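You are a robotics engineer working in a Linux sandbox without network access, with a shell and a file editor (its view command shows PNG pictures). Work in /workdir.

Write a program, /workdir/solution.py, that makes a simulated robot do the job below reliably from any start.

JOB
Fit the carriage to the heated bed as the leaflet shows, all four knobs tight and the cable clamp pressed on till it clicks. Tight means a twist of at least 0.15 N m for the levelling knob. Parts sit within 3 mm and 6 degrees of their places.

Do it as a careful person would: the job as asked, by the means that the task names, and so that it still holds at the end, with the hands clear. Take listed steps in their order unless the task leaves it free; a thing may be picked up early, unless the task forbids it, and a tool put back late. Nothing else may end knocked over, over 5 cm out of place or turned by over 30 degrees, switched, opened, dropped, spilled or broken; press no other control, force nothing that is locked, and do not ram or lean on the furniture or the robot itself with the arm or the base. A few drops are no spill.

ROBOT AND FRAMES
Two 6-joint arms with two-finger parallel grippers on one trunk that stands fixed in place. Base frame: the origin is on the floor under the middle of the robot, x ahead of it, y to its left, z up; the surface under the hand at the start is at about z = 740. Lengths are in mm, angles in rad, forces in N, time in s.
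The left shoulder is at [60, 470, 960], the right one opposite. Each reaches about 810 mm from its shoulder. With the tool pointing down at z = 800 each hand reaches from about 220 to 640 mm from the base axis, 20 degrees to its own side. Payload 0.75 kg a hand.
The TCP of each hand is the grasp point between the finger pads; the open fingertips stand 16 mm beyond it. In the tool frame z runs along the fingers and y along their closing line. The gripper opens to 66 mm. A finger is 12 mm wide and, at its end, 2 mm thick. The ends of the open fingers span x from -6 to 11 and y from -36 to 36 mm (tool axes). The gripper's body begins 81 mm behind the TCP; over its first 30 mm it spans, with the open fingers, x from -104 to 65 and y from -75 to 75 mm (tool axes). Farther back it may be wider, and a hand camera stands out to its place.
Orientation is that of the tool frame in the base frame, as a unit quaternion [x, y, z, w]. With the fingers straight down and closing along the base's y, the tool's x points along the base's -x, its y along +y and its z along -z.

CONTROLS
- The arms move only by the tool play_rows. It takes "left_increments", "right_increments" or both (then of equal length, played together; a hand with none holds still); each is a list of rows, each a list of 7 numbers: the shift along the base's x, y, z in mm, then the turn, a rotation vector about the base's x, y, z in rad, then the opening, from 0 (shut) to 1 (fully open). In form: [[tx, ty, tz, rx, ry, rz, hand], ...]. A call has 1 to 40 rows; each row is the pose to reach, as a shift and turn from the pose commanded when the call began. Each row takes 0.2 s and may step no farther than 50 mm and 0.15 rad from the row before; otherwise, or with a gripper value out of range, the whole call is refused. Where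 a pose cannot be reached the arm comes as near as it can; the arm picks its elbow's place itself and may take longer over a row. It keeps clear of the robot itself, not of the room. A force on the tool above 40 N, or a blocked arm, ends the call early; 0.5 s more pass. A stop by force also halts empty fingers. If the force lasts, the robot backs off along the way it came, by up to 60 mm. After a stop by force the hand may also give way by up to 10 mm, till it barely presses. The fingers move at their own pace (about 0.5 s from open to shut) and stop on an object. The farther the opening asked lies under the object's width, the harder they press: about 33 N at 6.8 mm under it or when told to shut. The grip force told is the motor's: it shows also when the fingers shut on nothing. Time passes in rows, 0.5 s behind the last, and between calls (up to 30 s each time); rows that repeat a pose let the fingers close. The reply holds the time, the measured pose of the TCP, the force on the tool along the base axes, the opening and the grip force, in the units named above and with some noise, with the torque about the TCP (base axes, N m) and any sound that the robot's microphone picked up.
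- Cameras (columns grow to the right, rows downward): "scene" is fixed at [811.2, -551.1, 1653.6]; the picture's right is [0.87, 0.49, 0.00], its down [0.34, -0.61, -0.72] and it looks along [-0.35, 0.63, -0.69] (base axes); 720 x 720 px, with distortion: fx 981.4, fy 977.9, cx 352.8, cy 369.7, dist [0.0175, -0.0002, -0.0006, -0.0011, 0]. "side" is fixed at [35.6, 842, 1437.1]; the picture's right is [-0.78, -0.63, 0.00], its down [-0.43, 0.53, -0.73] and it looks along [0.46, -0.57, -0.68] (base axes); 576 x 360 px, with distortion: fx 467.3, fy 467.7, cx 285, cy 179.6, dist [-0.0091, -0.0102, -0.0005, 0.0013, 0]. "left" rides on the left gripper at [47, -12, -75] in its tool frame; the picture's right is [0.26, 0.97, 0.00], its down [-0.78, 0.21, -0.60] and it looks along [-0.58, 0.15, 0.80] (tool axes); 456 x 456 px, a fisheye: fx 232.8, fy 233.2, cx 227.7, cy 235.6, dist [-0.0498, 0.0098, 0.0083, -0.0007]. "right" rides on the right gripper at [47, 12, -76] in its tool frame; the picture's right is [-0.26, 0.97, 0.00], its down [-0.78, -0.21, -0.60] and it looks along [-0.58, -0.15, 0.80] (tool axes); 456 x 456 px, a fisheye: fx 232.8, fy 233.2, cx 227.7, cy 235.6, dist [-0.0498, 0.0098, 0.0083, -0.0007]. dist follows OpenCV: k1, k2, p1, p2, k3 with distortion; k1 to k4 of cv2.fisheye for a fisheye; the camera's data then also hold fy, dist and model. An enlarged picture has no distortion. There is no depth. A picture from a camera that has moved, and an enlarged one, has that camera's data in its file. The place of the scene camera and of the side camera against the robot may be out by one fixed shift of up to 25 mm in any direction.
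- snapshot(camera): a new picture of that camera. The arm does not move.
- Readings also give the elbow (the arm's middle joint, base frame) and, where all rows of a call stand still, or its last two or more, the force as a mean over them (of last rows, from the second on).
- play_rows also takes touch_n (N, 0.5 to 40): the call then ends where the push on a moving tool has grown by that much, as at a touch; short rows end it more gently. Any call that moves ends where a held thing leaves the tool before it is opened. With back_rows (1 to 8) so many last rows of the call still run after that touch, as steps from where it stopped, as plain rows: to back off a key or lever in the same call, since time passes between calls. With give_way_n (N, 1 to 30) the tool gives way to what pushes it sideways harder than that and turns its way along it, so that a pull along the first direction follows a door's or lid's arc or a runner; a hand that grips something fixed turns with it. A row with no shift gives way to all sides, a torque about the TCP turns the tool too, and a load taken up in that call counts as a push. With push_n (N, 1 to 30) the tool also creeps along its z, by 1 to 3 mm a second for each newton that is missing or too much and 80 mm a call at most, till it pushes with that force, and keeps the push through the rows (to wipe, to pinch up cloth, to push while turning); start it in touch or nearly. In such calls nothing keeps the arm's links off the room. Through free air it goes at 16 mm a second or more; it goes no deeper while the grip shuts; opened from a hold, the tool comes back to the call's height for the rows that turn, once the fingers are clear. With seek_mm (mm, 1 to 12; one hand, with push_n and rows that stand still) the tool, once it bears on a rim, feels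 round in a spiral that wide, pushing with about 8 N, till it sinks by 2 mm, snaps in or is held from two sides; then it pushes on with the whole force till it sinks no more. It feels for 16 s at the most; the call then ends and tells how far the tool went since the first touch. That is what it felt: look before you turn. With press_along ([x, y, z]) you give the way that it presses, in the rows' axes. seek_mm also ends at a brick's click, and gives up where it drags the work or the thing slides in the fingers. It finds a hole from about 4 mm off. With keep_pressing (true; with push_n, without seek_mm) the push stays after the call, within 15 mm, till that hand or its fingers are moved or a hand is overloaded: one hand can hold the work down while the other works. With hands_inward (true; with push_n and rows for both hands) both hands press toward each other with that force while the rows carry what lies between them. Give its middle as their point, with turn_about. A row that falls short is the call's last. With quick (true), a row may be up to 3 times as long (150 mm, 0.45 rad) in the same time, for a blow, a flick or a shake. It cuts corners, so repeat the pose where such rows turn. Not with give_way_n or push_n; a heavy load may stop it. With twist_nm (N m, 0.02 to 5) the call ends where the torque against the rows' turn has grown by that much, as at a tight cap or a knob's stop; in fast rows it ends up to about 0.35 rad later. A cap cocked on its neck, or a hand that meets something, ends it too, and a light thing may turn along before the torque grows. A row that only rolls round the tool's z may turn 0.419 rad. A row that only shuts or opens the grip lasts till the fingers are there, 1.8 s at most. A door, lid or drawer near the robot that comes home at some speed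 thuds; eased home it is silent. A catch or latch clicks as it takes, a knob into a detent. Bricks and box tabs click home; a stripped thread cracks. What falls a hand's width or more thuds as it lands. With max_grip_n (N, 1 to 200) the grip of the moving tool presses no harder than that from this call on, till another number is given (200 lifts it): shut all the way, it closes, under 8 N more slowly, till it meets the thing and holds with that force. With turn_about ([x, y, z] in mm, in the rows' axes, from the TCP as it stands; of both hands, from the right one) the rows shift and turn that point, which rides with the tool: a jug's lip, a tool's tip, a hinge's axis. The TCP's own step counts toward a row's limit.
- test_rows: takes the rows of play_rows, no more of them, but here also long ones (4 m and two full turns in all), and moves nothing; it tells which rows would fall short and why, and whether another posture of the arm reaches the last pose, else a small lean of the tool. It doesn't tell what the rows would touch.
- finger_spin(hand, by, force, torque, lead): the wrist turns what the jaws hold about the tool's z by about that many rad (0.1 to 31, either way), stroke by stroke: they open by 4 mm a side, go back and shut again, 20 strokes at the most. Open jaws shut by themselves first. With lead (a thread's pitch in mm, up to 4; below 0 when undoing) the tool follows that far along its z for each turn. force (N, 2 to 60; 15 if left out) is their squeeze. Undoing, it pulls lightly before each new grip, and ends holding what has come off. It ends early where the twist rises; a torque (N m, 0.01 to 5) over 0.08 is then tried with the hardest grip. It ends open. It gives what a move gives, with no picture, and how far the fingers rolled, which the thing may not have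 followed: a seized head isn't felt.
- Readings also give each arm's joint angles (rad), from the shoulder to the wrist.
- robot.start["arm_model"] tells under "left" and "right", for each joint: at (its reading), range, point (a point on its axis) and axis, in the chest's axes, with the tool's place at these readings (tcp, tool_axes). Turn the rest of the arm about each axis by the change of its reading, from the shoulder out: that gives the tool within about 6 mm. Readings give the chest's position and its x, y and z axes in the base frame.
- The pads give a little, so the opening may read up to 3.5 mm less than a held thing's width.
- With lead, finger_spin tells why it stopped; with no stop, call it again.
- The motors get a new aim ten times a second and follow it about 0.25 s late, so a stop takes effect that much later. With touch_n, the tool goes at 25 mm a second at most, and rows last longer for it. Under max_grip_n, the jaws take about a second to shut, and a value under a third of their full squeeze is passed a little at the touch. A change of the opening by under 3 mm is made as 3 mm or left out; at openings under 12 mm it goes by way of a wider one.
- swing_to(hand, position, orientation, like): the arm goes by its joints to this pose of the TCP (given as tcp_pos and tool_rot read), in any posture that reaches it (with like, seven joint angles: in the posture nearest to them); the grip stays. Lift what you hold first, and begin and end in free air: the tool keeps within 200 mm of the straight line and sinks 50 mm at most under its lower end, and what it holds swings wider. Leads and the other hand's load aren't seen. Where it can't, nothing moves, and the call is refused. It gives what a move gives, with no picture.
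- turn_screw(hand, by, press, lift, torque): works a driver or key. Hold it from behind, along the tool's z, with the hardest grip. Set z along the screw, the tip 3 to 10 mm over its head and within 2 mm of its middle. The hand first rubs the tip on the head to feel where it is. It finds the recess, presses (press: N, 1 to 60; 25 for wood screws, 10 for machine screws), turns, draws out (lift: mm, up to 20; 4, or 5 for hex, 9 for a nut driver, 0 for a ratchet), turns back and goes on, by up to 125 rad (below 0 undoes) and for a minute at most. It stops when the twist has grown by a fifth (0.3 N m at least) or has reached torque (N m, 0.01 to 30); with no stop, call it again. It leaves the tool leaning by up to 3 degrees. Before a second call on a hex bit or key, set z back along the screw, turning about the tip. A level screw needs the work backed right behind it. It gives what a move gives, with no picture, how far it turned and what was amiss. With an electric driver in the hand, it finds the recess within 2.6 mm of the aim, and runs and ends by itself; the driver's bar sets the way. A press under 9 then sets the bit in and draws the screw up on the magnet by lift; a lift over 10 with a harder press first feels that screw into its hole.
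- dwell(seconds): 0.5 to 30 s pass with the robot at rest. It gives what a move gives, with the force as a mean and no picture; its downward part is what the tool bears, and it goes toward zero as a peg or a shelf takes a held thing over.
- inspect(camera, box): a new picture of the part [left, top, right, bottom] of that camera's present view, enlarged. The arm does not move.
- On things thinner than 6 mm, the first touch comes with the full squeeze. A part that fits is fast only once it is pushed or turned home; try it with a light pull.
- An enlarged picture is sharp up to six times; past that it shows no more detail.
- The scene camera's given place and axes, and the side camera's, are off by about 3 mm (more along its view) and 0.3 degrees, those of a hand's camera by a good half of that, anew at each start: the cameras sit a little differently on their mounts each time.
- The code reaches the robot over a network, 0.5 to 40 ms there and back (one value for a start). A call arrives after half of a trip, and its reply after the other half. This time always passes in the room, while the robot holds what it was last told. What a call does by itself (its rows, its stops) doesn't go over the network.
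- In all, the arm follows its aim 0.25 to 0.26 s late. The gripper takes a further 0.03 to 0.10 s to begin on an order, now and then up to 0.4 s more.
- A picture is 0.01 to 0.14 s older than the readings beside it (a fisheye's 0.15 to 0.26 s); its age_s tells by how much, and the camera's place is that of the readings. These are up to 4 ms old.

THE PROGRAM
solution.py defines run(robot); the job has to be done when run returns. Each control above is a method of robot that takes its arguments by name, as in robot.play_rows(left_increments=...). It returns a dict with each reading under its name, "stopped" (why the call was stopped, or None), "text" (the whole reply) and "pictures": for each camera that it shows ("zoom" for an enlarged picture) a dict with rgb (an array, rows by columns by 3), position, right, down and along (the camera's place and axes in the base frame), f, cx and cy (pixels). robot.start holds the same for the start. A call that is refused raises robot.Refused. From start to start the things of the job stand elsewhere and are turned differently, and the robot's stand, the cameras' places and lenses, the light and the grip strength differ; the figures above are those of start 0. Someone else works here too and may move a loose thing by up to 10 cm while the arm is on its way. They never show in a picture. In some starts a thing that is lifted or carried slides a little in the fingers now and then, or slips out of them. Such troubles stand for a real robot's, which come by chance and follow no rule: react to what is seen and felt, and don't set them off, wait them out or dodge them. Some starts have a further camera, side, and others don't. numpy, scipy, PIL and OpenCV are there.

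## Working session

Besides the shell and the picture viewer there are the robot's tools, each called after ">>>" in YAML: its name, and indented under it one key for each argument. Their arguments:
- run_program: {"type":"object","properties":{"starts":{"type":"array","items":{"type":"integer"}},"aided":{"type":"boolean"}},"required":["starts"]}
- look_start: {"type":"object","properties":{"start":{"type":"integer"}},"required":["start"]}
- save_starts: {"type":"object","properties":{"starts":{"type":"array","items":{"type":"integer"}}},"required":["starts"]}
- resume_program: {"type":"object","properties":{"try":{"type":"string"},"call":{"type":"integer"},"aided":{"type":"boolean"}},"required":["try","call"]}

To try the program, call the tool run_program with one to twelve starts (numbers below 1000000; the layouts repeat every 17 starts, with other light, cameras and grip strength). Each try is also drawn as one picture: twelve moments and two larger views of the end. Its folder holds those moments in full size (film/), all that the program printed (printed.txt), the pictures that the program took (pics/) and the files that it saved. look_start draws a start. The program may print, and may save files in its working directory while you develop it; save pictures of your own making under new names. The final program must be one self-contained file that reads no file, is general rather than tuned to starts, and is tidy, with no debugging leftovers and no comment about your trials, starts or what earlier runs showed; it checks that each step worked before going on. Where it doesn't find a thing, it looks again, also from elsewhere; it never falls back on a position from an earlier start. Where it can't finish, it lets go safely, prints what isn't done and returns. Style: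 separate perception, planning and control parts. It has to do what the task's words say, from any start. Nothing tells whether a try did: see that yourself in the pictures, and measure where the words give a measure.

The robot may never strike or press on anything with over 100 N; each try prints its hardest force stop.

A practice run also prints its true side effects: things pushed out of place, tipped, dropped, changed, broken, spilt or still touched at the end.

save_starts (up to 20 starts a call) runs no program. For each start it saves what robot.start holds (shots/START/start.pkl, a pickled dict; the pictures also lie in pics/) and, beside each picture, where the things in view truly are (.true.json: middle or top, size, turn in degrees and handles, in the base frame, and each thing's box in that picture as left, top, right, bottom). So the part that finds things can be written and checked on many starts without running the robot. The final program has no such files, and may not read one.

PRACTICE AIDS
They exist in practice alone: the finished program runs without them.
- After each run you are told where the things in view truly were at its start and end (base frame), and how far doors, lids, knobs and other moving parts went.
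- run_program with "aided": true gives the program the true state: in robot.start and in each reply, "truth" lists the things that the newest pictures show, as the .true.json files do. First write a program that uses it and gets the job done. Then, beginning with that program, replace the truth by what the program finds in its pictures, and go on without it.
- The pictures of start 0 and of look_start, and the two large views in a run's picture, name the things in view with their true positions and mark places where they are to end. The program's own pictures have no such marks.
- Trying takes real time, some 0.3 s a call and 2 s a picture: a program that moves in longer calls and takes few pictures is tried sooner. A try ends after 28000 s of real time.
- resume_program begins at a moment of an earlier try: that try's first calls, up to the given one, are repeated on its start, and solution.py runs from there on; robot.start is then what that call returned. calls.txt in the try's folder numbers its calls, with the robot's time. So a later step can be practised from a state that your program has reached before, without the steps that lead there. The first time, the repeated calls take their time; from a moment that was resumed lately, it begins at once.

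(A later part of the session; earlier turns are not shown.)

```bash
cd /workdir && cat src/40_kinematics.py src/50_planning.py src/60_arm.py
```

```text
# =============================================================================
# Planning: the arm's joints and their calibration
# =============================================================================

JOINTS = [0, 1, 3, 4, 5, 6]
LIMIT_MARGINS = np.array([0.1, 0.1, 0.4, 1.6, 0.1, 0.15])
LEVER = np.array([1.0, 1.0, 1.0, 200.0, 200.0, 200.0])


class Chain:
    """One arm's six joints, as the robot describes them."""

    def __init__(self, model, chest):
        axes = np.array(model["axis"])[JOINTS] @ chest[:3, :3].T
        self.axes = axes / length(axes)[:, None]
        self.points = apply(chest, np.array(model["point"])[JOINTS])
        self.home = np.array(model["at"])[JOINTS]
        self.limits = np.array(model["range"])[JOINTS]
        self.shoulder = self.points[1]
        self.tool = chest @ pose(model["tcp"], Rotation.from_matrix(np.array(model["tool_axes"]).T).as_matrix())

    def links(self, joints):
        """How each link has moved from the described posture."""
        links = [np.eye(4)]
        for axis, point, angle in zip(self.axes, self.points, joints - self.home):
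            turn = rotation(axis * angle)
            links.append(links[-1] @ pose(point - turn @ point, turn))
        return np.array(links[1:])

    def forward(self, joints):
        return self.links(joints)[-1] @ self.tool

    def reach(self, joints):
        return length(self.forward(joints)[:2, 3] - self.shoulder[:2])

    def slopes(self, joints):
        """The tool's pose, and its shift and turn by each joint."""
        links = self.links(joints)
        tool = links[-1] @ self.tool
        axes = np.einsum("nij,nj->ni", links[:, :3, :3], self.axes)
        points = np.einsum("nij,nj->ni", links[:, :3, :3], self.points) + links[:, :3, 3]
        return tool, np.c_[np.cross(axes, tool[:3, 3] - points), axes].T

    def solve(self, target, joints):
        """The joints that come nearest to `target`, starting from `joints`."""
        for _ in range(25):
            tool, slopes = self.slopes(joints)
            error, slopes = difference(target, tool) * LEVER, slopes * LEVER[:, None]
            if np.abs(error).max() < 0.003:
                break
            step = np.linalg.solve(slopes.T @ slopes + 4 * np.eye(6), slopes.T @ error)
            joints = joints + step * min(1.0, 0.5 / np.abs(step).max())
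        return joints

    def posture(self, target):
        """Joints for `target`, elbow up and well inside their limits, or None."""
        wrist = target[:3, 3] - target[:3, 2] * length(self.tool[:3, 3] - self.points[4]) - self.shoulder
        if length(wrist) > length(self.points[2] - self.shoulder) + length(self.points[4] - self.points[2]):
            return None
        seed = np.array([np.arctan2(wrist[1], wrist[0]) * self.axes[0, 2], 0.5, 1.2, 0.0, 1.2, 0.0])
        tool, slopes = self.slopes(seed)
        seed[5] = difference(target, tool)[3:] @ slopes[3:, 5]
        joints = self.solve(target, seed)
        joints[5] = wrapped(joints[5])
        inside = np.minimum(joints - self.limits[:, 0], self.limits[:, 1] - joints) > LIMIT_MARGINS
        return joints if inside.all() and length(difference(target, self.forward(joints)) * LEVER) < 0.1 else None


Sight = namedtuple("Sight", "joints placed spread")


def whitener(sight):
    """Weights for the error of a pose in the camera frame, allowing for the arm's own play."""
    swing = np.eye(6)
    swing[:3, 3:] = np.cross(np.eye(3), sight.placed[:3, 3]).T
    play = swing @ np.diag([0.5] * 3 + [0.0025] * 3) ** 2 @ swing.T
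    return np.linalg.inv(np.linalg.cholesky(sight.spread + play))


class Calibration:
    """What the motors do not tell: the joints' zero errors, the camera's seat, and how the two arms' frames differ."""

    SPREADS = np.array([0.012] * 3 + [0.04] * 3 + [1.5] * 3 + [0.003] * 3)

    def __init__(self, chain, mount):
        self.chain, self.given_mount = chain, mount
        self.errors = np.zeros(12)
        self.base = np.eye(4)

    @property
    def offsets(self):
        return self.errors[:6]

    @property
    def mount(self):
        return moved(self.given_mount, self.errors[6:])

    def tool(self, joints):
        return self.base @ self.chain.forward(joints + self.offsets)

    def camera(self, joints):
        return self.tool(joints) @ self.mount

    def posture(self, target):
        joints = self.chain.posture(inverse(self.base) @ target)
        return None if joints is None else joints - self.offsets

    def solve(self, target, joints):
        return self.chain.solve(inverse(self.base) @ target, joints + self.offsets) - self.offsets

    def adjust(self, sights, bed):
        """Fit the errors to sights of the bed, which lies flat near `bed`. Returns its pose and the sights' misfits."""
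        weights = [whitener(sight) for sight in sights]
        spreads = np.r_[self.SPREADS, 30, 30, 1.0, 0.15]

        def lying(values):
            return moved(levelled(bed), np.r_[values[12:15], 0, 0, values[15]])

        def misfits(scaled):
            self.errors = (scaled * spreads)[:12]
            flat = lying(scaled * spreads)
            return np.array([weight @ difference(sight.placed, inverse(self.camera(sight.joints)) @ flat)
                             for sight, weight in zip(sights, weights)])

        start = np.r_[self.errors, np.zeros(4)] / spreads
        best = least_squares(lambda scaled: np.r_[misfits(scaled).ravel(), scaled], start,
                             loss="soft_l1", f_scale=2.0).x
        return lying(best * spreads), length(misfits(best))


# =============================================================================
# Planning: where the hand goes
# =============================================================================

CRUISE = 60.0
ROOM = 8.0
STROKE = 2.75

Grasp = namedtuple("Grasp", "tool opening width tilt")


def hand_yaw(tool):
    return np.arctan2(-tool[0, 1], tool[1, 1])


def cruising(tool, load=None):
    """The pose over `tool` at which the fingers and their load pass above everything."""
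    points = np.array([[0, 0, FINGERTIP]]) if load is None else load.points
    return shifted(tool, (TABLE + CRUISE - apply(tool, points)[:, 2].min()) * UP)


def clearance(tool, opening, bodies):
    points = apply(tool, hand_points(opening))
    return gap(points, bodies), points[:, 2].min() - TABLE


def crowding(tool, opening, bodies):
    """What it costs to come so close to the bodies; no price is enough for touching them or the table."""
    room, floor = clearance(tool, opening, bodies)
    return np.inf if room < 0.5 or floor < -1.5 else (max(0.0, ROOM - room) / ROOM) ** 2


def reaches(arm, tool, spare=3.0):
    """Whether the arm gets to a pose and to the cruising height above it, with some mm to spare."""
    outward = np.r_[(tool[:2, 3] - arm.chain.shoulder[:2]), 0]
    further = shifted(tool, spare * outward / length(outward))
    return all(arm.posture(shifted(further, height * UP)) is not None for height in (CRUISE, 0))


def gripping(part, yaw, tilt=0.0, tips=None):
    """The tool's pose with the middle of its pads on the part."""
    height = (part.kind.tips if tips is None else tips) + FINGERTIP * np.cos(tilt) + 6 * np.sin(tilt)
    return hand(part.place + height * UP - 9 * np.sin(tilt) * about_z(yaw)[:, 0], yaw, tilt)


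def plan_grasps(arm, part, bench, steepest):
    """The ways to take a part, best first: upright, clear of its neighbours, and with little turning."""
    bodies, options = bench.bodies(but=part), []
    for turn, width in part.kind.grips:
        yaw = yaw_of(part.pose) + turn
        for tilt in np.arange(0, steepest + 0.01, 0.05):
            tool = gripping(part, yaw, tilt)
            if reaches(arm, tool):
                turning = abs(wrapped(yaw - hand_yaw(arm.tool)))
                for play, price in ((10, 0),) if part.kind is CARRIAGE else ((15, 0), (9, 0.3)):
                    cost = tilt + price + 0.08 * turning + crowding(tool, width + play, bodies)
                    options.append((cost, Grasp(tool, width + play, width, tilt)))
                break
    return [grasp for cost, grasp in sorted(options, key=lambda option: option[0]) if np.isfinite(cost)]


def plan_seat(arm, load, opening, step, bench):
    """The held part's pose on its seat (bed frame), turned so that the camera is over the bed; or None."""
    bodies, options = bench.bodies(), []
    for turn in step.kind.turns:
        seat = pose(step.seat, about_z(turn))
        tool = bench.bed @ seat @ inverse(load.pose)
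        if reaches(arm, tool) and abs(arm.posture(tool)[5]) < STROKE:
            camera_side = tool[:3, 0] @ bench.bed[:3, :3] @ np.array(step.seat) / (length(step.seat[:2]) + 1)
            options.append((0.3 * camera_side + crowding(tool, opening, bodies), seat))
    cost, seat = min(options, key=lambda option: option[0], default=(np.inf, None))
    return seat if np.isfinite(cost) else None


def plan_fetch(arm, part, step, bench):
    """A grasp with which the part can also be fitted, or None."""
    for grasp in plan_grasps(arm, part, bench, 0.45 if part.kind in (SPACER, KNOB) else 0.3)[:6]:
        load = Part(part.kind, inverse(grasp.tool) @ part.pose)
        if plan_seat(arm, load, grasp.opening, step, bench) is not None:
            return grasp
    return None


def plan_spot(arm, builder, load, opening, bench):
    """A free place near the hand where its load can stand, and be taken from straight above by the builder."""
    here, bodies, spots = arm.tool @ load.pose, bench.bodies(), []
    for x in np.arange(290, 560, 15):
        for y in np.arange(-110, 590, 15):
            part = Part(load.kind, standing([x, y], yaw_of(here)))
            room = gap(part.points, bodies)
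            if room > 8 and part.points[:, 0].min() > 275:
                spots.append((length(part.place - here[:3, 3]) + 10 * max(0.0, 40 - room), part))
    for _, part in sorted(spots, key=lambda spot: spot[0]):
        if reaches(builder, gripping(part, 0.0), spare=12):
            for turn in (0, 0.4, -0.4, 0.8, -0.8):
                spot = part.pose @ pose(axes=about_z(turn))
                tool = spot @ inverse(load.pose)
                lift = max(0.0, 1 - clearance(tool, opening, [])[1]) * UP
                if reaches(arm, tool) and crowding(shifted(tool, lift), opening, bodies) < 0.1:
                    return shifted(spot, lift)
    return None


def plan_route(arm, target, load, bench):
    """Waypoints: up to the cruising height, across, and down. The hand turns well away from the leaflet."""
    first, last = (max(tool, cruising(tool, load), key=lambda way: way[2, 3]) for tool in (arm.tool, target))
    for back in (0, 50, 100, 150):
        ends = [shifted(tool, [min(0.0, max(-back, 400 - tool[0, 3])), 0, 0]) for tool in (first, last)]
        way = arm.straight_way(*ends, np.linspace(0, 1, 14))
        rooms = [gap(apply(tool, hand_points(FULL_OPENING)), bench.leaflet) for tool in way]
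        if min(rooms) >= min(rooms[0] - 3, rooms[-1] - 3, 25):
            break
    route = [arm.tool, first, *ends, last, target]
    return [tool for before, tool in zip(route, route[1:]) if length(difference(tool, before) * LEVER) > 4]


def plan_stroke(arm, knob, opening, tips, bodies):
    """The longest range of the roll joint over which the open hand stays clear round a knob."""
    joints = arm.posture(gripping(knob, 0.0, tips=tips))
    if joints is None:
        return None
    best = run = []
    for roll in np.linspace(-STROKE, STROKE, 23):
        free = clearance(arm.calibration.tool(np.r_[joints[:5], roll]), opening, bodies)[0] > 0
        run = run + [roll] if free else []
        best = max(best, run, key=len)
    return (best[0], best[-1]) if len(best) > 4 else None


def plan_sights(arm, view, bed, count):
    """Poses that show the bed well, in postures as unlike one another as can be."""
    marks = bed_edges(UP)[::12, POINT]
    options = []
    for x in np.arange(290, bed[0, 3] + 61, 70):
        for y in bed[1, 3] + np.arange(-320, 241, 80):
            for z, yaw, tilt in ((z, yaw, tilt) for z in (130, 210) for yaw in ALL_ROUND[::2] for tilt in (0, 0.4)):
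                tool = hand([x, y, TABLE + z], yaw, tilt)
                placed = inverse(tool @ arm.calibration.mount) @ bed
                if length(placed[:3, 3]) < 430 and view.shows(apply(placed, marks)).mean() > 0.6:
                    joints = arm.posture(tool)
                    if joints is not None and abs(joints[5]) < STROKE:
                        options.append((joints * [1, 1, 1, 1, 1, 0.6], length(placed[:3, 3]), tool))
    chosen = []
    for _ in range(min(count, len(options))):
        taken = [arm.joints * [1, 1, 1, 1, 1, 0.6]] + [option[0] for option in chosen]
        chosen.append(max(options, key=lambda option: length(option[0] - taken).min() / option[1]))
    return [tool for joints, _, tool in sorted(chosen, key=lambda option: option[0][5])]


# =============================================================================
# Control: one arm
# =============================================================================

# A joint rests off its command by its sag, give or take its friction (rad).
# The shoulder's sag and friction also grow with the reach (rad per mm).
SAG, REACH_SAG = np.array([0, 0, -7, 0, 0, 0]) * 1e-3, -50e-6
FRICTION, REACH_FRICTION = np.array([3, 8.5, 7, 2, 4, 3]) * 1e-3, 23e-6
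SHOULDER_STIFFNESS, ELBOW_STIFFNESS = 206e3, 330e3
STEERING = [1, 3, 4, 5]
PACE = 1.2


class Trouble(Exception):
    """A step did not work; it may be tried again."""


class Arm:
    """An arm that is steered by where its tool truly is. Its `load` is placed in the tool frame."""

    def __init__(self, robot, side):
        self.robot, self.side = robot, side
        start = robot.start
        chest = pose(start["chest position"], np.array(start["chest axes"], float).T)
        self.chain = Chain(start["arm_model"][side], chest)
        self.heard = []
        self._read(start)
        self.aim = self.chain.forward(self.joints)
        self.calibration = Calibration(self.chain, inverse(self.aim) @ camera_pose(start["pictures"][side]))
        self.calibrated = False
        self.opening = FULL_OPENING
        self.load = self.grasp = None

    # Readings

    def _read(self, reply):
        """Take in a reply; the tool's finer reading refines the rounded joint angles."""
        self.reply = reply
        self.width = reply[self.side + "_grip_width"]
        if reply.get("heard"):
            self.heard.append(str(reply["heard"]))
        joints = np.array(reply[self.side + "_joint angles"])[JOINTS]
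        told = pose(reply[self.side + "_tcp_pos"], Rotation.from_quat(reply[self.side + "_tool_rot"]).as_matrix())
        tool, slopes = self.chain.slopes(joints)
        sigmas = np.array([0.05] * 3 + [6e-4] * 3 + [3e-4] * 6)
        self.joints = joints + np.linalg.lstsq(np.vstack([slopes, np.eye(6)]) / sigmas[:, None],
                                               np.r_[difference(told, tool), np.zeros(6)] / sigmas, rcond=None)[0]

    @property
    def snapped(self):
        return any("snap" in sound for sound in self.heard)

    @property
    def tool(self):
        return self.calibration.tool(self.joints)

    @property
    def held(self):
        return Part(self.load.kind, self.tool @ self.load.pose)

    @property
    def lag(self):
        return self.chain.solve(self.aim, self.joints) - self.joints

    def usual_lag(self, joints, way=0):
        """The lag with which the joints come to rest after moving each its `way`."""
        reach = self.chain.reach(joints) * np.eye(6)[1]
        return SAG + REACH_SAG * reach + way * (FRICTION + REACH_FRICTION * reach)

    @property
    def bearing_down(self):
        """How hard (N) the tool bears on something, by the shoulder's lag; the force readings are much noisier."""
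        return (self.lag - self.usual_lag(self.joints, 1))[1] * SHOULDER_STIFFNESS / self.chain.reach(self.joints)

    def posture(self, target):
        return self.calibration.posture(target)

    def _joints_for(self, target):
        """Like `posture`, but also at the edge of the arm's range, next to where it stands."""
        joints = self.posture(target)
        return self.calibration.solve(target, self.joints) if joints is None else joints

    def straight_way(self, first, last, shares):
        """Poses on the line between two poses, turning as the joints do."""
        start, end = self._joints_for(first), self._joints_for(last)
        return [pose(first[:3, 3] + share * (last[:3, 3] - first[:3, 3]),
                     self.calibration.tool(start + share * (end - start))[:3, :3]) for share in shares]

    # Pictures

    def _view(self, picture, fingers):
        blockers = carried(inverse(self.calibration.mount), finger_bodies(self.width)) if fingers else []
        return View(picture, self.calibration.camera(self.joints), blockers)

    def look(self):
        self._read(self.robot.dwell(seconds=0.5))
        return self._view(self.robot.snapshot(camera=self.side)["pictures"][self.side], True)

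    def look_closely(self, view, points, fingers=True):
        """An enlargement of the part of `view` that holds `points`."""
        pixels = np.clip(view.project(points), 0, view.size)
        half = np.clip(0.6 * np.ptp(pixels, axis=0).max(), 38, 150)
        middle = np.clip((pixels.min(0) + pixels.max(0)) / 2, half, view.size - half)
        area = [int(value) for value in np.r_[middle - half, middle + half]]
        return self._view(self.robot.inspect(camera=self.side, box=area)["pictures"]["zoom"], fingers)

    # Motion

    def play(self, aims, **options):
        """Command poses, in the motors' own terms. Tells whether all were played."""
        for first in range(0, len(aims), 40):
            rows = [[*map(float, difference(aim, self.aim)), float(self.opening / FULL_OPENING)]
                    for aim in aims[first:first + 40]]
            self._read(self.robot.play_rows(**{self.side + "_increments": rows}, **options))
            self.aim = aims[first:first + 40][-1]
            if self.reply["stopped"] or "out of reach" in self.reply["text"]:
                self.relax()
                return False
        return True

    def swing(self, joints):
        """Command the joints themselves; rows are followed less exactly, and only add to the last command."""
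        aim = self.chain.forward(joints)
        self._read(self.robot.swing_to(hand=self.side, position=aim[:3, 3].tolist(),
                                       orientation=Rotation.from_matrix(aim[:3, :3]).as_quat().tolist(),
                                       like=np.insert(joints, 2, 0.0).tolist()))
        self.aim = aim

    def relax(self):
        """Command the pose that the arm stands in."""
        try:
            self.swing(self.joints + self.usual_lag(self.joints))
        except self.robot.Refused:
            self.aim = self.chain.forward(self.joints)

    def move(self, target, speed=150.0):
        """Go straight to `target` through free air, starting and stopping gently."""
        joints, lag = self.joints, self.lag
        change = self._joints_for(target) - joints
        way = np.clip(change / 0.01, -1, 1)
        end_lag = lag + np.abs(way) * (self.usual_lag(joints + change, np.sign(way)) - lag)
        distance, turn = length(target[:3, 3] - self.tool[:3, 3]), np.abs(change) @ [1, 0.4, 0.4, 1, 0.4, 1]
        count = int(1.6 * max(distance / (0.2 * speed), turn / 0.13)) + 2
        shares = (1 - np.cos(np.linspace(0, np.pi, count + 1)[1:])) / 2
        aims = []
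        for share, waypoint in zip(shares, self.straight_way(self.tool, target, shares)):
            joints = self.calibration.solve(waypoint, joints)
            aims.append(self.chain.forward(joints + lag + np.sqrt(share) * (end_lag - lag)))
        if not self.play(aims + aims[-1:]):
            raise Trouble("the arm was stopped on its way")

    def nudge(self, step):
        """Shift and turn the command by a small step."""
        step = np.r_[step, np.zeros(6 - len(step))]
        rows = int(max(length(step[:3]) / 2.5, length(step[3:]) / 0.05)) + 1
        aims = [moved(self.aim, step * (row + 1) / rows) for row in range(rows)]
        if not self.play(aims + aims[-1:]):
            raise Trouble("the arm met something")

    def settle(self, target, across, upright=1.0, turn=0.015):
        """Sink to `target` down a narrowing funnel, in steps small enough for the joints' friction."""
        for attempt in range(30):
            error = difference(target, self.tool)
            off, height, twist, slack = length(error[:2]), -error[2], length(error[3:]), max(1, attempt / 12)
            if off < across * slack and twist < turn * slack and -upright * slack - 1 < height < upright * slack:
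                return
            step = 0.5 * error
            step[:2] *= off > 0.6 * across
            step[3:] *= twist > 0.6 * turn
            step[2] *= height < -upright - 1 or (height > upright and off < across * slack + 0.25 * height)
            self.nudge(np.clip(step, -8, 8))
        raise Trouble("the hand does not get to its place")

    def load_slopes(self, joints):
        """The load's shift along x, y and z, and its yaw, by each joint."""
        tool, slopes = self.chain.slopes(joints + self.calibration.offsets)
        return np.vstack([slopes[:3] + np.cross(slopes[3:].T, tool[:3, :3] @ self.load.place).T, slopes[5]])

    def above(self, place, height):
        """The tool's pose from which the shoulder alone sinks the load by `height` to `place`."""
        tool = place @ inverse(self.load.pose)
        fall = self.load_slopes(self._joints_for(tool))[:3, 1]
        return shifted(tool, height * fall / fall[2])

    def thread(self, entry, depth):
        """Bring the load `depth` mm past `entry`. Tells whether it got there without bearing on anything.

        A joint that starts to move does so with a jump. So the shoulder alone
        lowers the load, and the wrist, whose jumps count least, steers it.
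        """
        lever = self.load.kind.radius if len(self.load.kind.turns) < 3 else 0.0
        for attempt in range(90):
            error = difference(entry, self.held.pose)[[0, 1, 2, 5]]
            height = -error[2]
            if height <= -depth or self.bearing_down > (4 if height < 2.5 else 7):
                return height <= -depth
            slopes = self.load_slopes(self.joints)[:, STEERING]
            steps = np.linalg.solve(slopes, error * [1, 1, height > 0, lever > 0])
            misses = np.abs(steps[1:]) * np.r_[length(slopes[:2, 1:3].T), 0.7 * lever]
            slack = max(1.0, attempt / 25)
            lag = self.lag
            if height < 0 or length(misses) < 0.5 * slack + 0.2 * max(0.0, height - 3):
                lag[1] -= PACE / slopes[2, 0]
            lag[3:] += np.clip(0.6 * steps[1:], -0.006, 0.006) * (misses > 0.28 * slack)
            self.swing(self.joints + np.r_[lag[:3], np.clip(lag[3:], -0.018, 0.018)])
        raise Trouble("the hand does not get to its place")

    def lower(self, to, pace=PACE):
        """Sink the load steadily till it is at `to` or bears on something."""
        for _ in range(40):
            error, force = difference(to, self.held.pose), self.bearing_down
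            if error[2] >= 0 or force > 6:
                return
            self.nudge(np.r_[np.clip(0.25 * error[:2], -0.4, 0.4) * (force < 2), -pace])

    def press(self, force):
        """Bear straight down with about this force (N). A lowered aim would push outward too, and drag the work."""
        torques = -force * self.chain.slopes(self.joints)[1][2]
        twists = np.r_[0, torques[1] / SHOULDER_STIFFNESS, torques[2] / ELBOW_STIFFNESS, 0, 0, 0]
        self.swing(self.joints + self.usual_lag(self.joints, np.sign(twists)) + twists)

    def roll(self, to, pace=0.4, **options):
        """Turn only the last joint. Tells whether it got there."""
        by = self.joints[5] + self.lag[5] - to
        count = int(abs(by) / pace) + 1
        aims = [self.aim @ pose(axes=about_z(by * (row + 1) / count)) for row in range(count)]
        return self.play(aims + aims[-1:], **options)

    def set_opening(self, opening, **options):
        self.opening = float(np.clip(opening, 0, FULL_OPENING))
        self.play([self.aim] * 3, **options)
```

```bash
cd /workdir && cat src/70_job.py
```

```text
# =============================================================================
# Control: the job
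# =============================================================================

PARKS = {"left": hand([330, 540, 1000]), "right": hand([260, -400, 1020])}
BED_LOOKOUTS = [hand([430, 290, 970]), hand([340, 190, 970]), hand([400, 400, 970], 0.5), hand([330, 300, 990], -0.8)]
# The first three cover the table; the others show what the fingers or another part hid.
LOOKOUTS = [hand([370, 490, 950]), hand([440, 150, 930], -0.4, 0.3), hand([330, 60, 950], -0.2),
            hand([340, 20, 920], -1.2, 0.3), hand([450, 120, 900], 0.9), hand([480, 300, 930], -1.4, 0.2),
            hand([330, 280, 950], 0.2), hand([480, 500, 930], 0.9, 0.2)]
TRIES = 6
HOVER = 10.0
TURNING_OPENING, TURNING_TIPS = 50.0, 6.5
TIGHT = 0.22


class Job:
    def __init__(self, robot):
        self.left, self.right = Arm(robot, "left"), Arm(robot, "right")
        self.bench = Bench()
        self.fastened = []

    def run(self):
        for arm in (self.right, self.left):
            arm.relax()
        self.right.move(PARKS["right"])
        self.find_bed()
        self.calibrate(self.left)
        self.survey()
        for step in STEPS:
            self.insist(self.carry_out, step)

    def insist(self, action, step):
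        """Do a step; after a mishap, empty the hands, look the table over and try again."""
        for attempt in range(TRIES):
            try:
                if attempt:
                    self.withdraw()
                    self.find_bed()
                    self.survey()
                return action(step, attempt > 0)
            except Trouble as trouble:
                print(f"{step.kind.name}: {trouble}")
        raise Trouble(f"the {step.kind.name} could not be fitted")

    def withdraw(self):
        for arm in (self.right, self.left):
            if arm.load is not None and self.holds(arm):
                self.put_down(arm)
            elif arm.opening == 0:
                self.release(arm)
        self.travel(self.right, PARKS["right"])

    def undone(self):
        return ([f"{step.kind.name} not fitted" for step in STEPS if step not in self.bench.fitted]
                + [f"{step.kind.name} not fastened" for step in self.bench.fitted
                   if step.kind in (CLAMP, KNOB) and step not in self.fastened])

    # Looking

    def find_bed(self):
        arm = self.left
        for lookout in BED_LOOKOUTS:
            self.travel(arm, lookout)
            view = arm.look()
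            if arm.calibrated and self.refit_bed(view):
                return
            fit = find_bed(view, 0.01 if arm.calibrated else 0.08)
            if fit:
                self.bench.bed = fit.pose
                return
        raise Trouble("the bed is not to be seen")

    def refit_bed(self, view, held=()):
        """Follow the bed, which slides easily. Tells whether it was seen."""
        bench = self.bench
        view = view.past(bench.on_bed() + list(held))
        for doubt in (3, 10):
            fit = fit_bed([view], levelled(bench.bed), doubt, 0.01)
            fit = fit_bed([view], fit.pose, 1.5, 0.01)
            if good(fit, 0.6, 100):
                bench.bed = fit.pose
                return True
        return False

    def calibrate(self, arm):
        """Learn the arm's errors from sights of the bed. The left arm's frame is the one that counts."""
        bed, sights, misfits = self.bench.bed, [], []
        for target in plan_sights(arm, arm.look(), bed, 10):
            self.travel(arm, target)
            view = arm.look()
            fit = fit_bed([view], fit_bed([view], bed, 10, 0.05).pose, 3, 0.05)
            if not good(fit, 0.75, 150):
                fit = find_bed(view, 0.08)
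            if good(fit, 0.6, 120) and length(fit.pose[:3, 3] - view.pose[:3, 3]) > 260:
                fit = fit_bed([arm.look_closely(view, apply(fit.pose, STUDS))], fit.pose, 2, 0.05)
            if good(fit, 0.6, 120):
                sights.append(Sight(arm.joints, inverse(view.pose) @ fit.pose, fit.spread))
                bed, misfits = arm.calibration.adjust(sights, bed)
        sights = [sight for sight, misfit in zip(sights, misfits) if misfit < 7]
        if len(sights) < 5:
            raise Trouble(f"the {arm.side} arm sees too little of the bed")
        bed, _ = arm.calibration.adjust(sights, bed)
        arm.calibrated = True
        if arm is self.left:
            self.bench.bed = bed
        else:
            arm.calibration.base = levelled(self.bench.bed) @ inverse(levelled(bed))

    def survey(self):
        """Look the table over till the leaflet and all the parts still needed are known."""
        arm, bench, views = self.left, self.bench, []
        needed = [step.kind for step in STEPS if step not in bench.fitted]
        for lookout in LOOKOUTS:
            self.travel(arm, lookout)
            views.append(arm.look())
            bench.leaflet = find_leaflet(views) or bench.leaflet
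            self.notice(arm, views[-1])
            if len(views) >= 3 and bench.leaflet and all(len(bench.spares(k)) >= needed.count(k) for k in needed):
                return

    def notice(self, arm, view):
        """Bring the loose parts up to date with a view."""
        bench, colours = self.bench, colour_masks(view.rgb)
        view = view.past(bench.on_bed() + bench.leaflet)
        bench.loose = [part for part in bench.loose if part.kind is CARRIAGE or not shows_gone(view, colours, part)]
        for rough in sighted_parts(view, colours):
            doubt = 5 + length(rough.place - view.pose[:3, 3]) / 40
            if all(length(part.place - rough.place) > doubt + (part.kind is not rough.kind) * part.kind.radius / 2
                   for part in bench.loose if part.kind is not CARRIAGE):
                fit = fit_standing(arm.look_closely(view, rough.points), rough.kind, rough.pose, 8)
                if good(fit):
                    self.record(Part(rough.kind, fit.pose))
        if not bench.spares(CARRIAGE) and all(step.kind is not CARRIAGE for step in bench.fitted):
            fit = find_carriage(view, colours)
            if fit:
                self.record(Part(CARRIAGE, fit.pose))

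    def record(self, seen):
        for part in self.bench.spares(seen.kind):
            if length(part.place - seen.place) < seen.kind.radius + 7:
                part.pose = seen.pose
                return
        self.bench.loose.append(seen)

    def measure(self, arm, view, part, doubt):
        """Fit a standing part in an enlargement. Tells whether it is there."""
        fit = fit_standing(arm.look_closely(view, part.points), part.kind, part.pose, doubt)
        if good(fit):
            part.pose = fit.pose
        return good(fit)

    def measure_load(self, arm, view):
        """See how the load lies in the fingers now."""
        kind = arm.load.kind
        if not self.holds(arm):
            raise Trouble("it is no longer in the fingers")
        views = [arm.look_closely(view, arm.held.points, fingers=kind is CARRIAGE)]
        fit = fit_held(views, kind, arm.held.pose)
        if not good(fit, 0.5):
            raise Trouble("it lies askew in the fingers")
        arm.load.pose = inverse(arm.tool) @ fit.pose

    def see_seated(self, step):
        """The part of a step, if it shows on its pins or studs from above or from two more sides."""
        arm, bench = self.left, self.bench
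        for turn in (None, 0.0, 1.2, -1.2):
            if turn is not None:
                tool = gripping(bench.seated(step), turn)
                if not reaches(arm, tool, spare=0):
                    continue
                arm.opening = FULL_OPENING
                self.travel(arm, shifted(cruising(tool), 10 * UP))
            view = arm.look()
            part = bench.seated(step)
            self.refit_bed(view, part.bodies)
            part = bench.seated(step)
            if step.kind is not CARRIAGE and shows_gone(view, colour_masks(view.rgb), part):
                break
            part.pose = shifted(part.pose, 3 * UP * (step.kind is KNOB))
            if self.measure(arm, view, part, 5):
                off = apply(inverse(bench.bed), part.place) - step.seat
                if length(off[:2]) < 2.5 and -4 < off[2] < (9 if step.kind is KNOB else 3.5):
                    return part
        return None

    # Handling

    def travel(self, arm, target):
        for waypoint in plan_route(arm, target, arm.load, self.bench):
            arm.move(waypoint)

    @staticmethod
    def holds(arm):
        return arm.grasp.width - 6 < arm.width < arm.grasp.width + 4

    @staticmethod
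    def close_on(arm, grasp, squeeze=200):
        """Come down round a thing from above and grip it."""
        over = shifted(grasp.tool, 22 * UP)
        if arm.tool[2, 3] > over[2, 3]:
            arm.move(over, 70)
        arm.settle(grasp.tool, across=0.9)
        arm.grasp = grasp
        arm.set_opening(0, max_grip_n=squeeze)
        if not Job.holds(arm):
            raise Trouble("the fingers did not take it")

    def release(self, arm):
        arm.relax()
        arm.set_opening(arm.grasp.opening)
        arm.load = None
        self.travel(arm, cruising(arm.tool))

    def pick(self, arm, part, plan):
        """Take a part, measured afresh from above it; `plan` gives the grasp. Tells whether it was still to be had."""
        grasp = plan()
        for _ in range(4):
            arm.opening = grasp.opening
            self.travel(arm, cruising(grasp.tool))
            view = arm.look()
            self.notice(arm, view)
            if part not in self.bench.loose or not self.measure(arm, view, part, 8):
                self.bench.loose = [other for other in self.bench.loose if other is not part]
                return False
            looked_from, grasp = grasp.tool, plan()
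            if grasp is None:
                return False
            change = difference(grasp.tool, looked_from)
            if length(change[:3]) < 12 and length(change[3:]) < 0.3:
                break
        arm.opening = grasp.opening
        self.travel(arm, cruising(grasp.tool))
        self.close_on(arm, grasp, part.kind.squeeze)
        if part.kind is SPACER:
            part.pose = pose(part.place, about_z(hand_yaw(arm.tool)))
        self.bench.loose.remove(part)
        arm.load = Part(part.kind, inverse(arm.tool) @ part.pose)
        arm.load.pose[1, 3] = 0
        self.travel(arm, cruising(arm.tool, arm.load))
        self.measure_load(arm, arm.look())
        return True

    def put_down(self, arm):
        spot = plan_spot(arm, self.left, arm.load, arm.grasp.opening, self.bench)
        if spot is None:
            raise Trouble("there is no room to put it down")
        self.travel(arm, shifted(spot @ inverse(arm.load.pose), HOVER * UP))
        arm.lower(shifted(spot, -0.5 * UP))
        self.bench.loose.append(Part(arm.load.kind, levelled(arm.held.pose)))
        self.release(arm)

    def bring_near(self, part):
        """Move a part to where the left hand takes it from straight above, with the arm that reaches it better."""
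        def best_grasp(arm):
            return next(iter(plan_grasps(arm, part, self.bench, 0.7)), None)

        grasps = {arm: best_grasp(arm) for arm in (self.left, self.right)}
        tilts = {arm: grasp.tilt + 0.15 * (arm is self.right) for arm, grasp in grasps.items() if grasp}
        if not tilts:
            raise Trouble("neither hand gets at it")
        arm = min(tilts, key=tilts.get)
        if arm is self.right:
            self.travel(self.left, PARKS["left"])
            if not arm.calibrated:
                self.calibrate(arm)
            if best_grasp(arm) is None:
                raise Trouble("the right hand does not get at it")
        if self.pick(arm, part, lambda: best_grasp(arm)):
            self.put_down(arm)
        self.travel(self.right, PARKS["right"])

    def fetch(self, step):
        """Take the nearest suitable part in the left hand."""
        arm, bench = self.left, self.bench
        for _ in range(8):
            if not bench.spares(step.kind):
                self.survey()
            spares = sorted(bench.spares(step.kind), key=lambda part: length(part.place - arm.chain.shoulder))
            if not spares:
                raise Trouble("none is to be seen")
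            part = next((part for part in spares if plan_fetch(arm, part, step, bench)), None)
            if part is None:
                self.bring_near(spares[0])
            elif self.pick(arm, part, lambda: plan_fetch(arm, part, step, bench)):
                return
        raise Trouble("there is no way to grip it")

    # The steps

    def carry_out(self, step, again):
        if step not in self.bench.fitted:
            self.fit(step, again)
        if step.kind in (CLAMP, KNOB):
            (self.click if step.kind is CLAMP else self.tighten)(step)
            self.fastened.append(step)

    def fit(self, step, again):
        if not (again and self.see_seated(step)):
            self.fetch(step)
            self.land(step)
            self.release(self.left)
            if not self.see_seated(step):
                raise Trouble("it did not stay on")
        self.bench.fitted.append(step)

    def land(self, step):
        """Lower the load over its pins or studs; go up and aim again if it does not enter."""
        arm, bench, rise = self.left, self.bench, step.tip - step.seat[2]
        misjudged = np.zeros(3)

        def entry():
            return shifted(bench.bed @ shifted(seat, rise * UP), misjudged)

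        def look():
            view = arm.look()
            self.measure_load(arm, view)
            if not self.refit_bed(view, arm.held.bodies):
                raise Trouble("the bed is not where it was seen")

        for _ in range(8):
            seat = plan_seat(arm, arm.load, arm.grasp.opening, step, bench)
            if seat is None:
                raise Trouble("it cannot be fitted as it is held")
            self.travel(arm, cruising(arm.above(entry(), HOVER), arm.load))
            look()
            arm.settle(arm.above(entry(), HOVER), across=2.0, upright=2.0, turn=0.02)
            look()
            error = difference(arm.above(entry(), HOVER), arm.tool)
            if length(error[:2]) > 4 or length(error[3:]) > 0.04 or error[2] > HOVER - 4:
                continue
            if arm.thread(entry(), 4.0) and step.kind is not KNOB:
                arm.lower(bench.bed @ shifted(seat, 1.5 * UP), 2.4 if rise > 12 else PACE)
            look()
            error = difference(entry(), arm.held.pose)
            if error[2] > (8 if rise > 12 else 2.5) and length(error[:2]) < 3.5:
                return
            # The height at which it met the tip tells how far its distance from the camera was misjudged.
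            sight = arm.held.place - arm.calibration.camera(arm.joints)[:3, 3]
            misjudged = sight / sight[2] * np.clip(misjudged[2] - error[2], -2, 2)
        raise Trouble("it does not go on")

    def revisit(self, step):
        """Look at a fitted part from above."""
        self.travel(self.left, cruising(gripping(self.bench.seated(step), self.free_yaw(step))))
        part = self.see_seated(step)
        if part is None:
            self.bench.fitted.remove(step)
            raise Trouble("it is no longer on")
        return part

    def free_yaw(self, step):
        """The hand's present yaw if it can stand so over a seat, or else one facing away from the robot."""
        yaw = hand_yaw(self.left.tool)
        return yaw if reaches(self.left, gripping(self.bench.seated(step), yaw), spare=0) else 0.0

    def click(self, step):
        """Press on the clamp with the shut fingers, harder and harder, till it is heard to snap in."""
        arm = self.left
        if arm.snapped:
            return
        clamp = self.revisit(step)
        top = shifted(gripping(clamp, hand_yaw(arm.tool), tips=CLAMP.height), 3 * UP)
        arm.set_opening(0)
        arm.move(shifted(top, 12 * UP), 70)
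        arm.settle(top, across=1.5)
        for force in (1, 2, 4, 8, 12, 16, 20, 24, 27, 30, 32):
            arm.press(force)
            if arm.snapped or arm.reply["stopped"]:
                break
        arm.relax()
        self.travel(arm, cruising(arm.tool))
        arm.set_opening(FULL_OPENING)
        self.revisit(step)
        if not arm.snapped:
            raise Trouble("it did not click")

    def tighten(self, step):
        """Turn a knob stroke by stroke, centring on it afresh each time, till it resists a new grip at once."""
        arm, bench = self.left, self.bench
        arm.opening = TURNING_OPENING
        knob = self.revisit(step)
        arm.opening = TURNING_OPENING
        stroke = plan_stroke(arm, knob, arm.opening, TURNING_TIPS, bench.bodies(but=step))
        if stroke is None:
            raise Trouble("there is no room to turn it")
        self.travel(arm, cruising(gripping(knob, hand_yaw(arm.tool))))
        seat = bench.seated(step).place[2]
        for _ in range(int(60 / (stroke[1] - stroke[0])) + 3):
            if arm.joints[5] < stroke[0] + 2:
                arm.roll(stroke[1])
            tool = gripping(knob, hand_yaw(arm.tool), tips=TURNING_TIPS)
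            self.close_on(arm, Grasp(tool, TURNING_OPENING, 2 * KNOB_RADIUS, 0.0))
            began = arm.joints[5]
            resisted = not arm.roll(stroke[0], 0.4 if knob.place[2] > seat + 3 else 0.2, twist_nm=TIGHT)
            arm.set_opening(TURNING_OPENING)
            if not self.measure(arm, arm.look(), knob, 4):
                raise Trouble("it is not where it was turned")
            if resisted and began - arm.joints[5] < 0.8 and knob.place[2] < seat + 3:
                return self.travel(arm, cruising(arm.tool))
        raise Trouble("it does not get tight")


def run(robot):
    job = Job(robot)
    for action in (job.run, job.withdraw, lambda: job.travel(job.left, PARKS["left"])):
        try:
            action()
        except (Trouble, robot.Refused) as trouble:
            print(f"Stopped: {trouble}")
    print("Not done: " + ", ".join(job.undone()) if job.undone() else "The carriage is fitted.")
```

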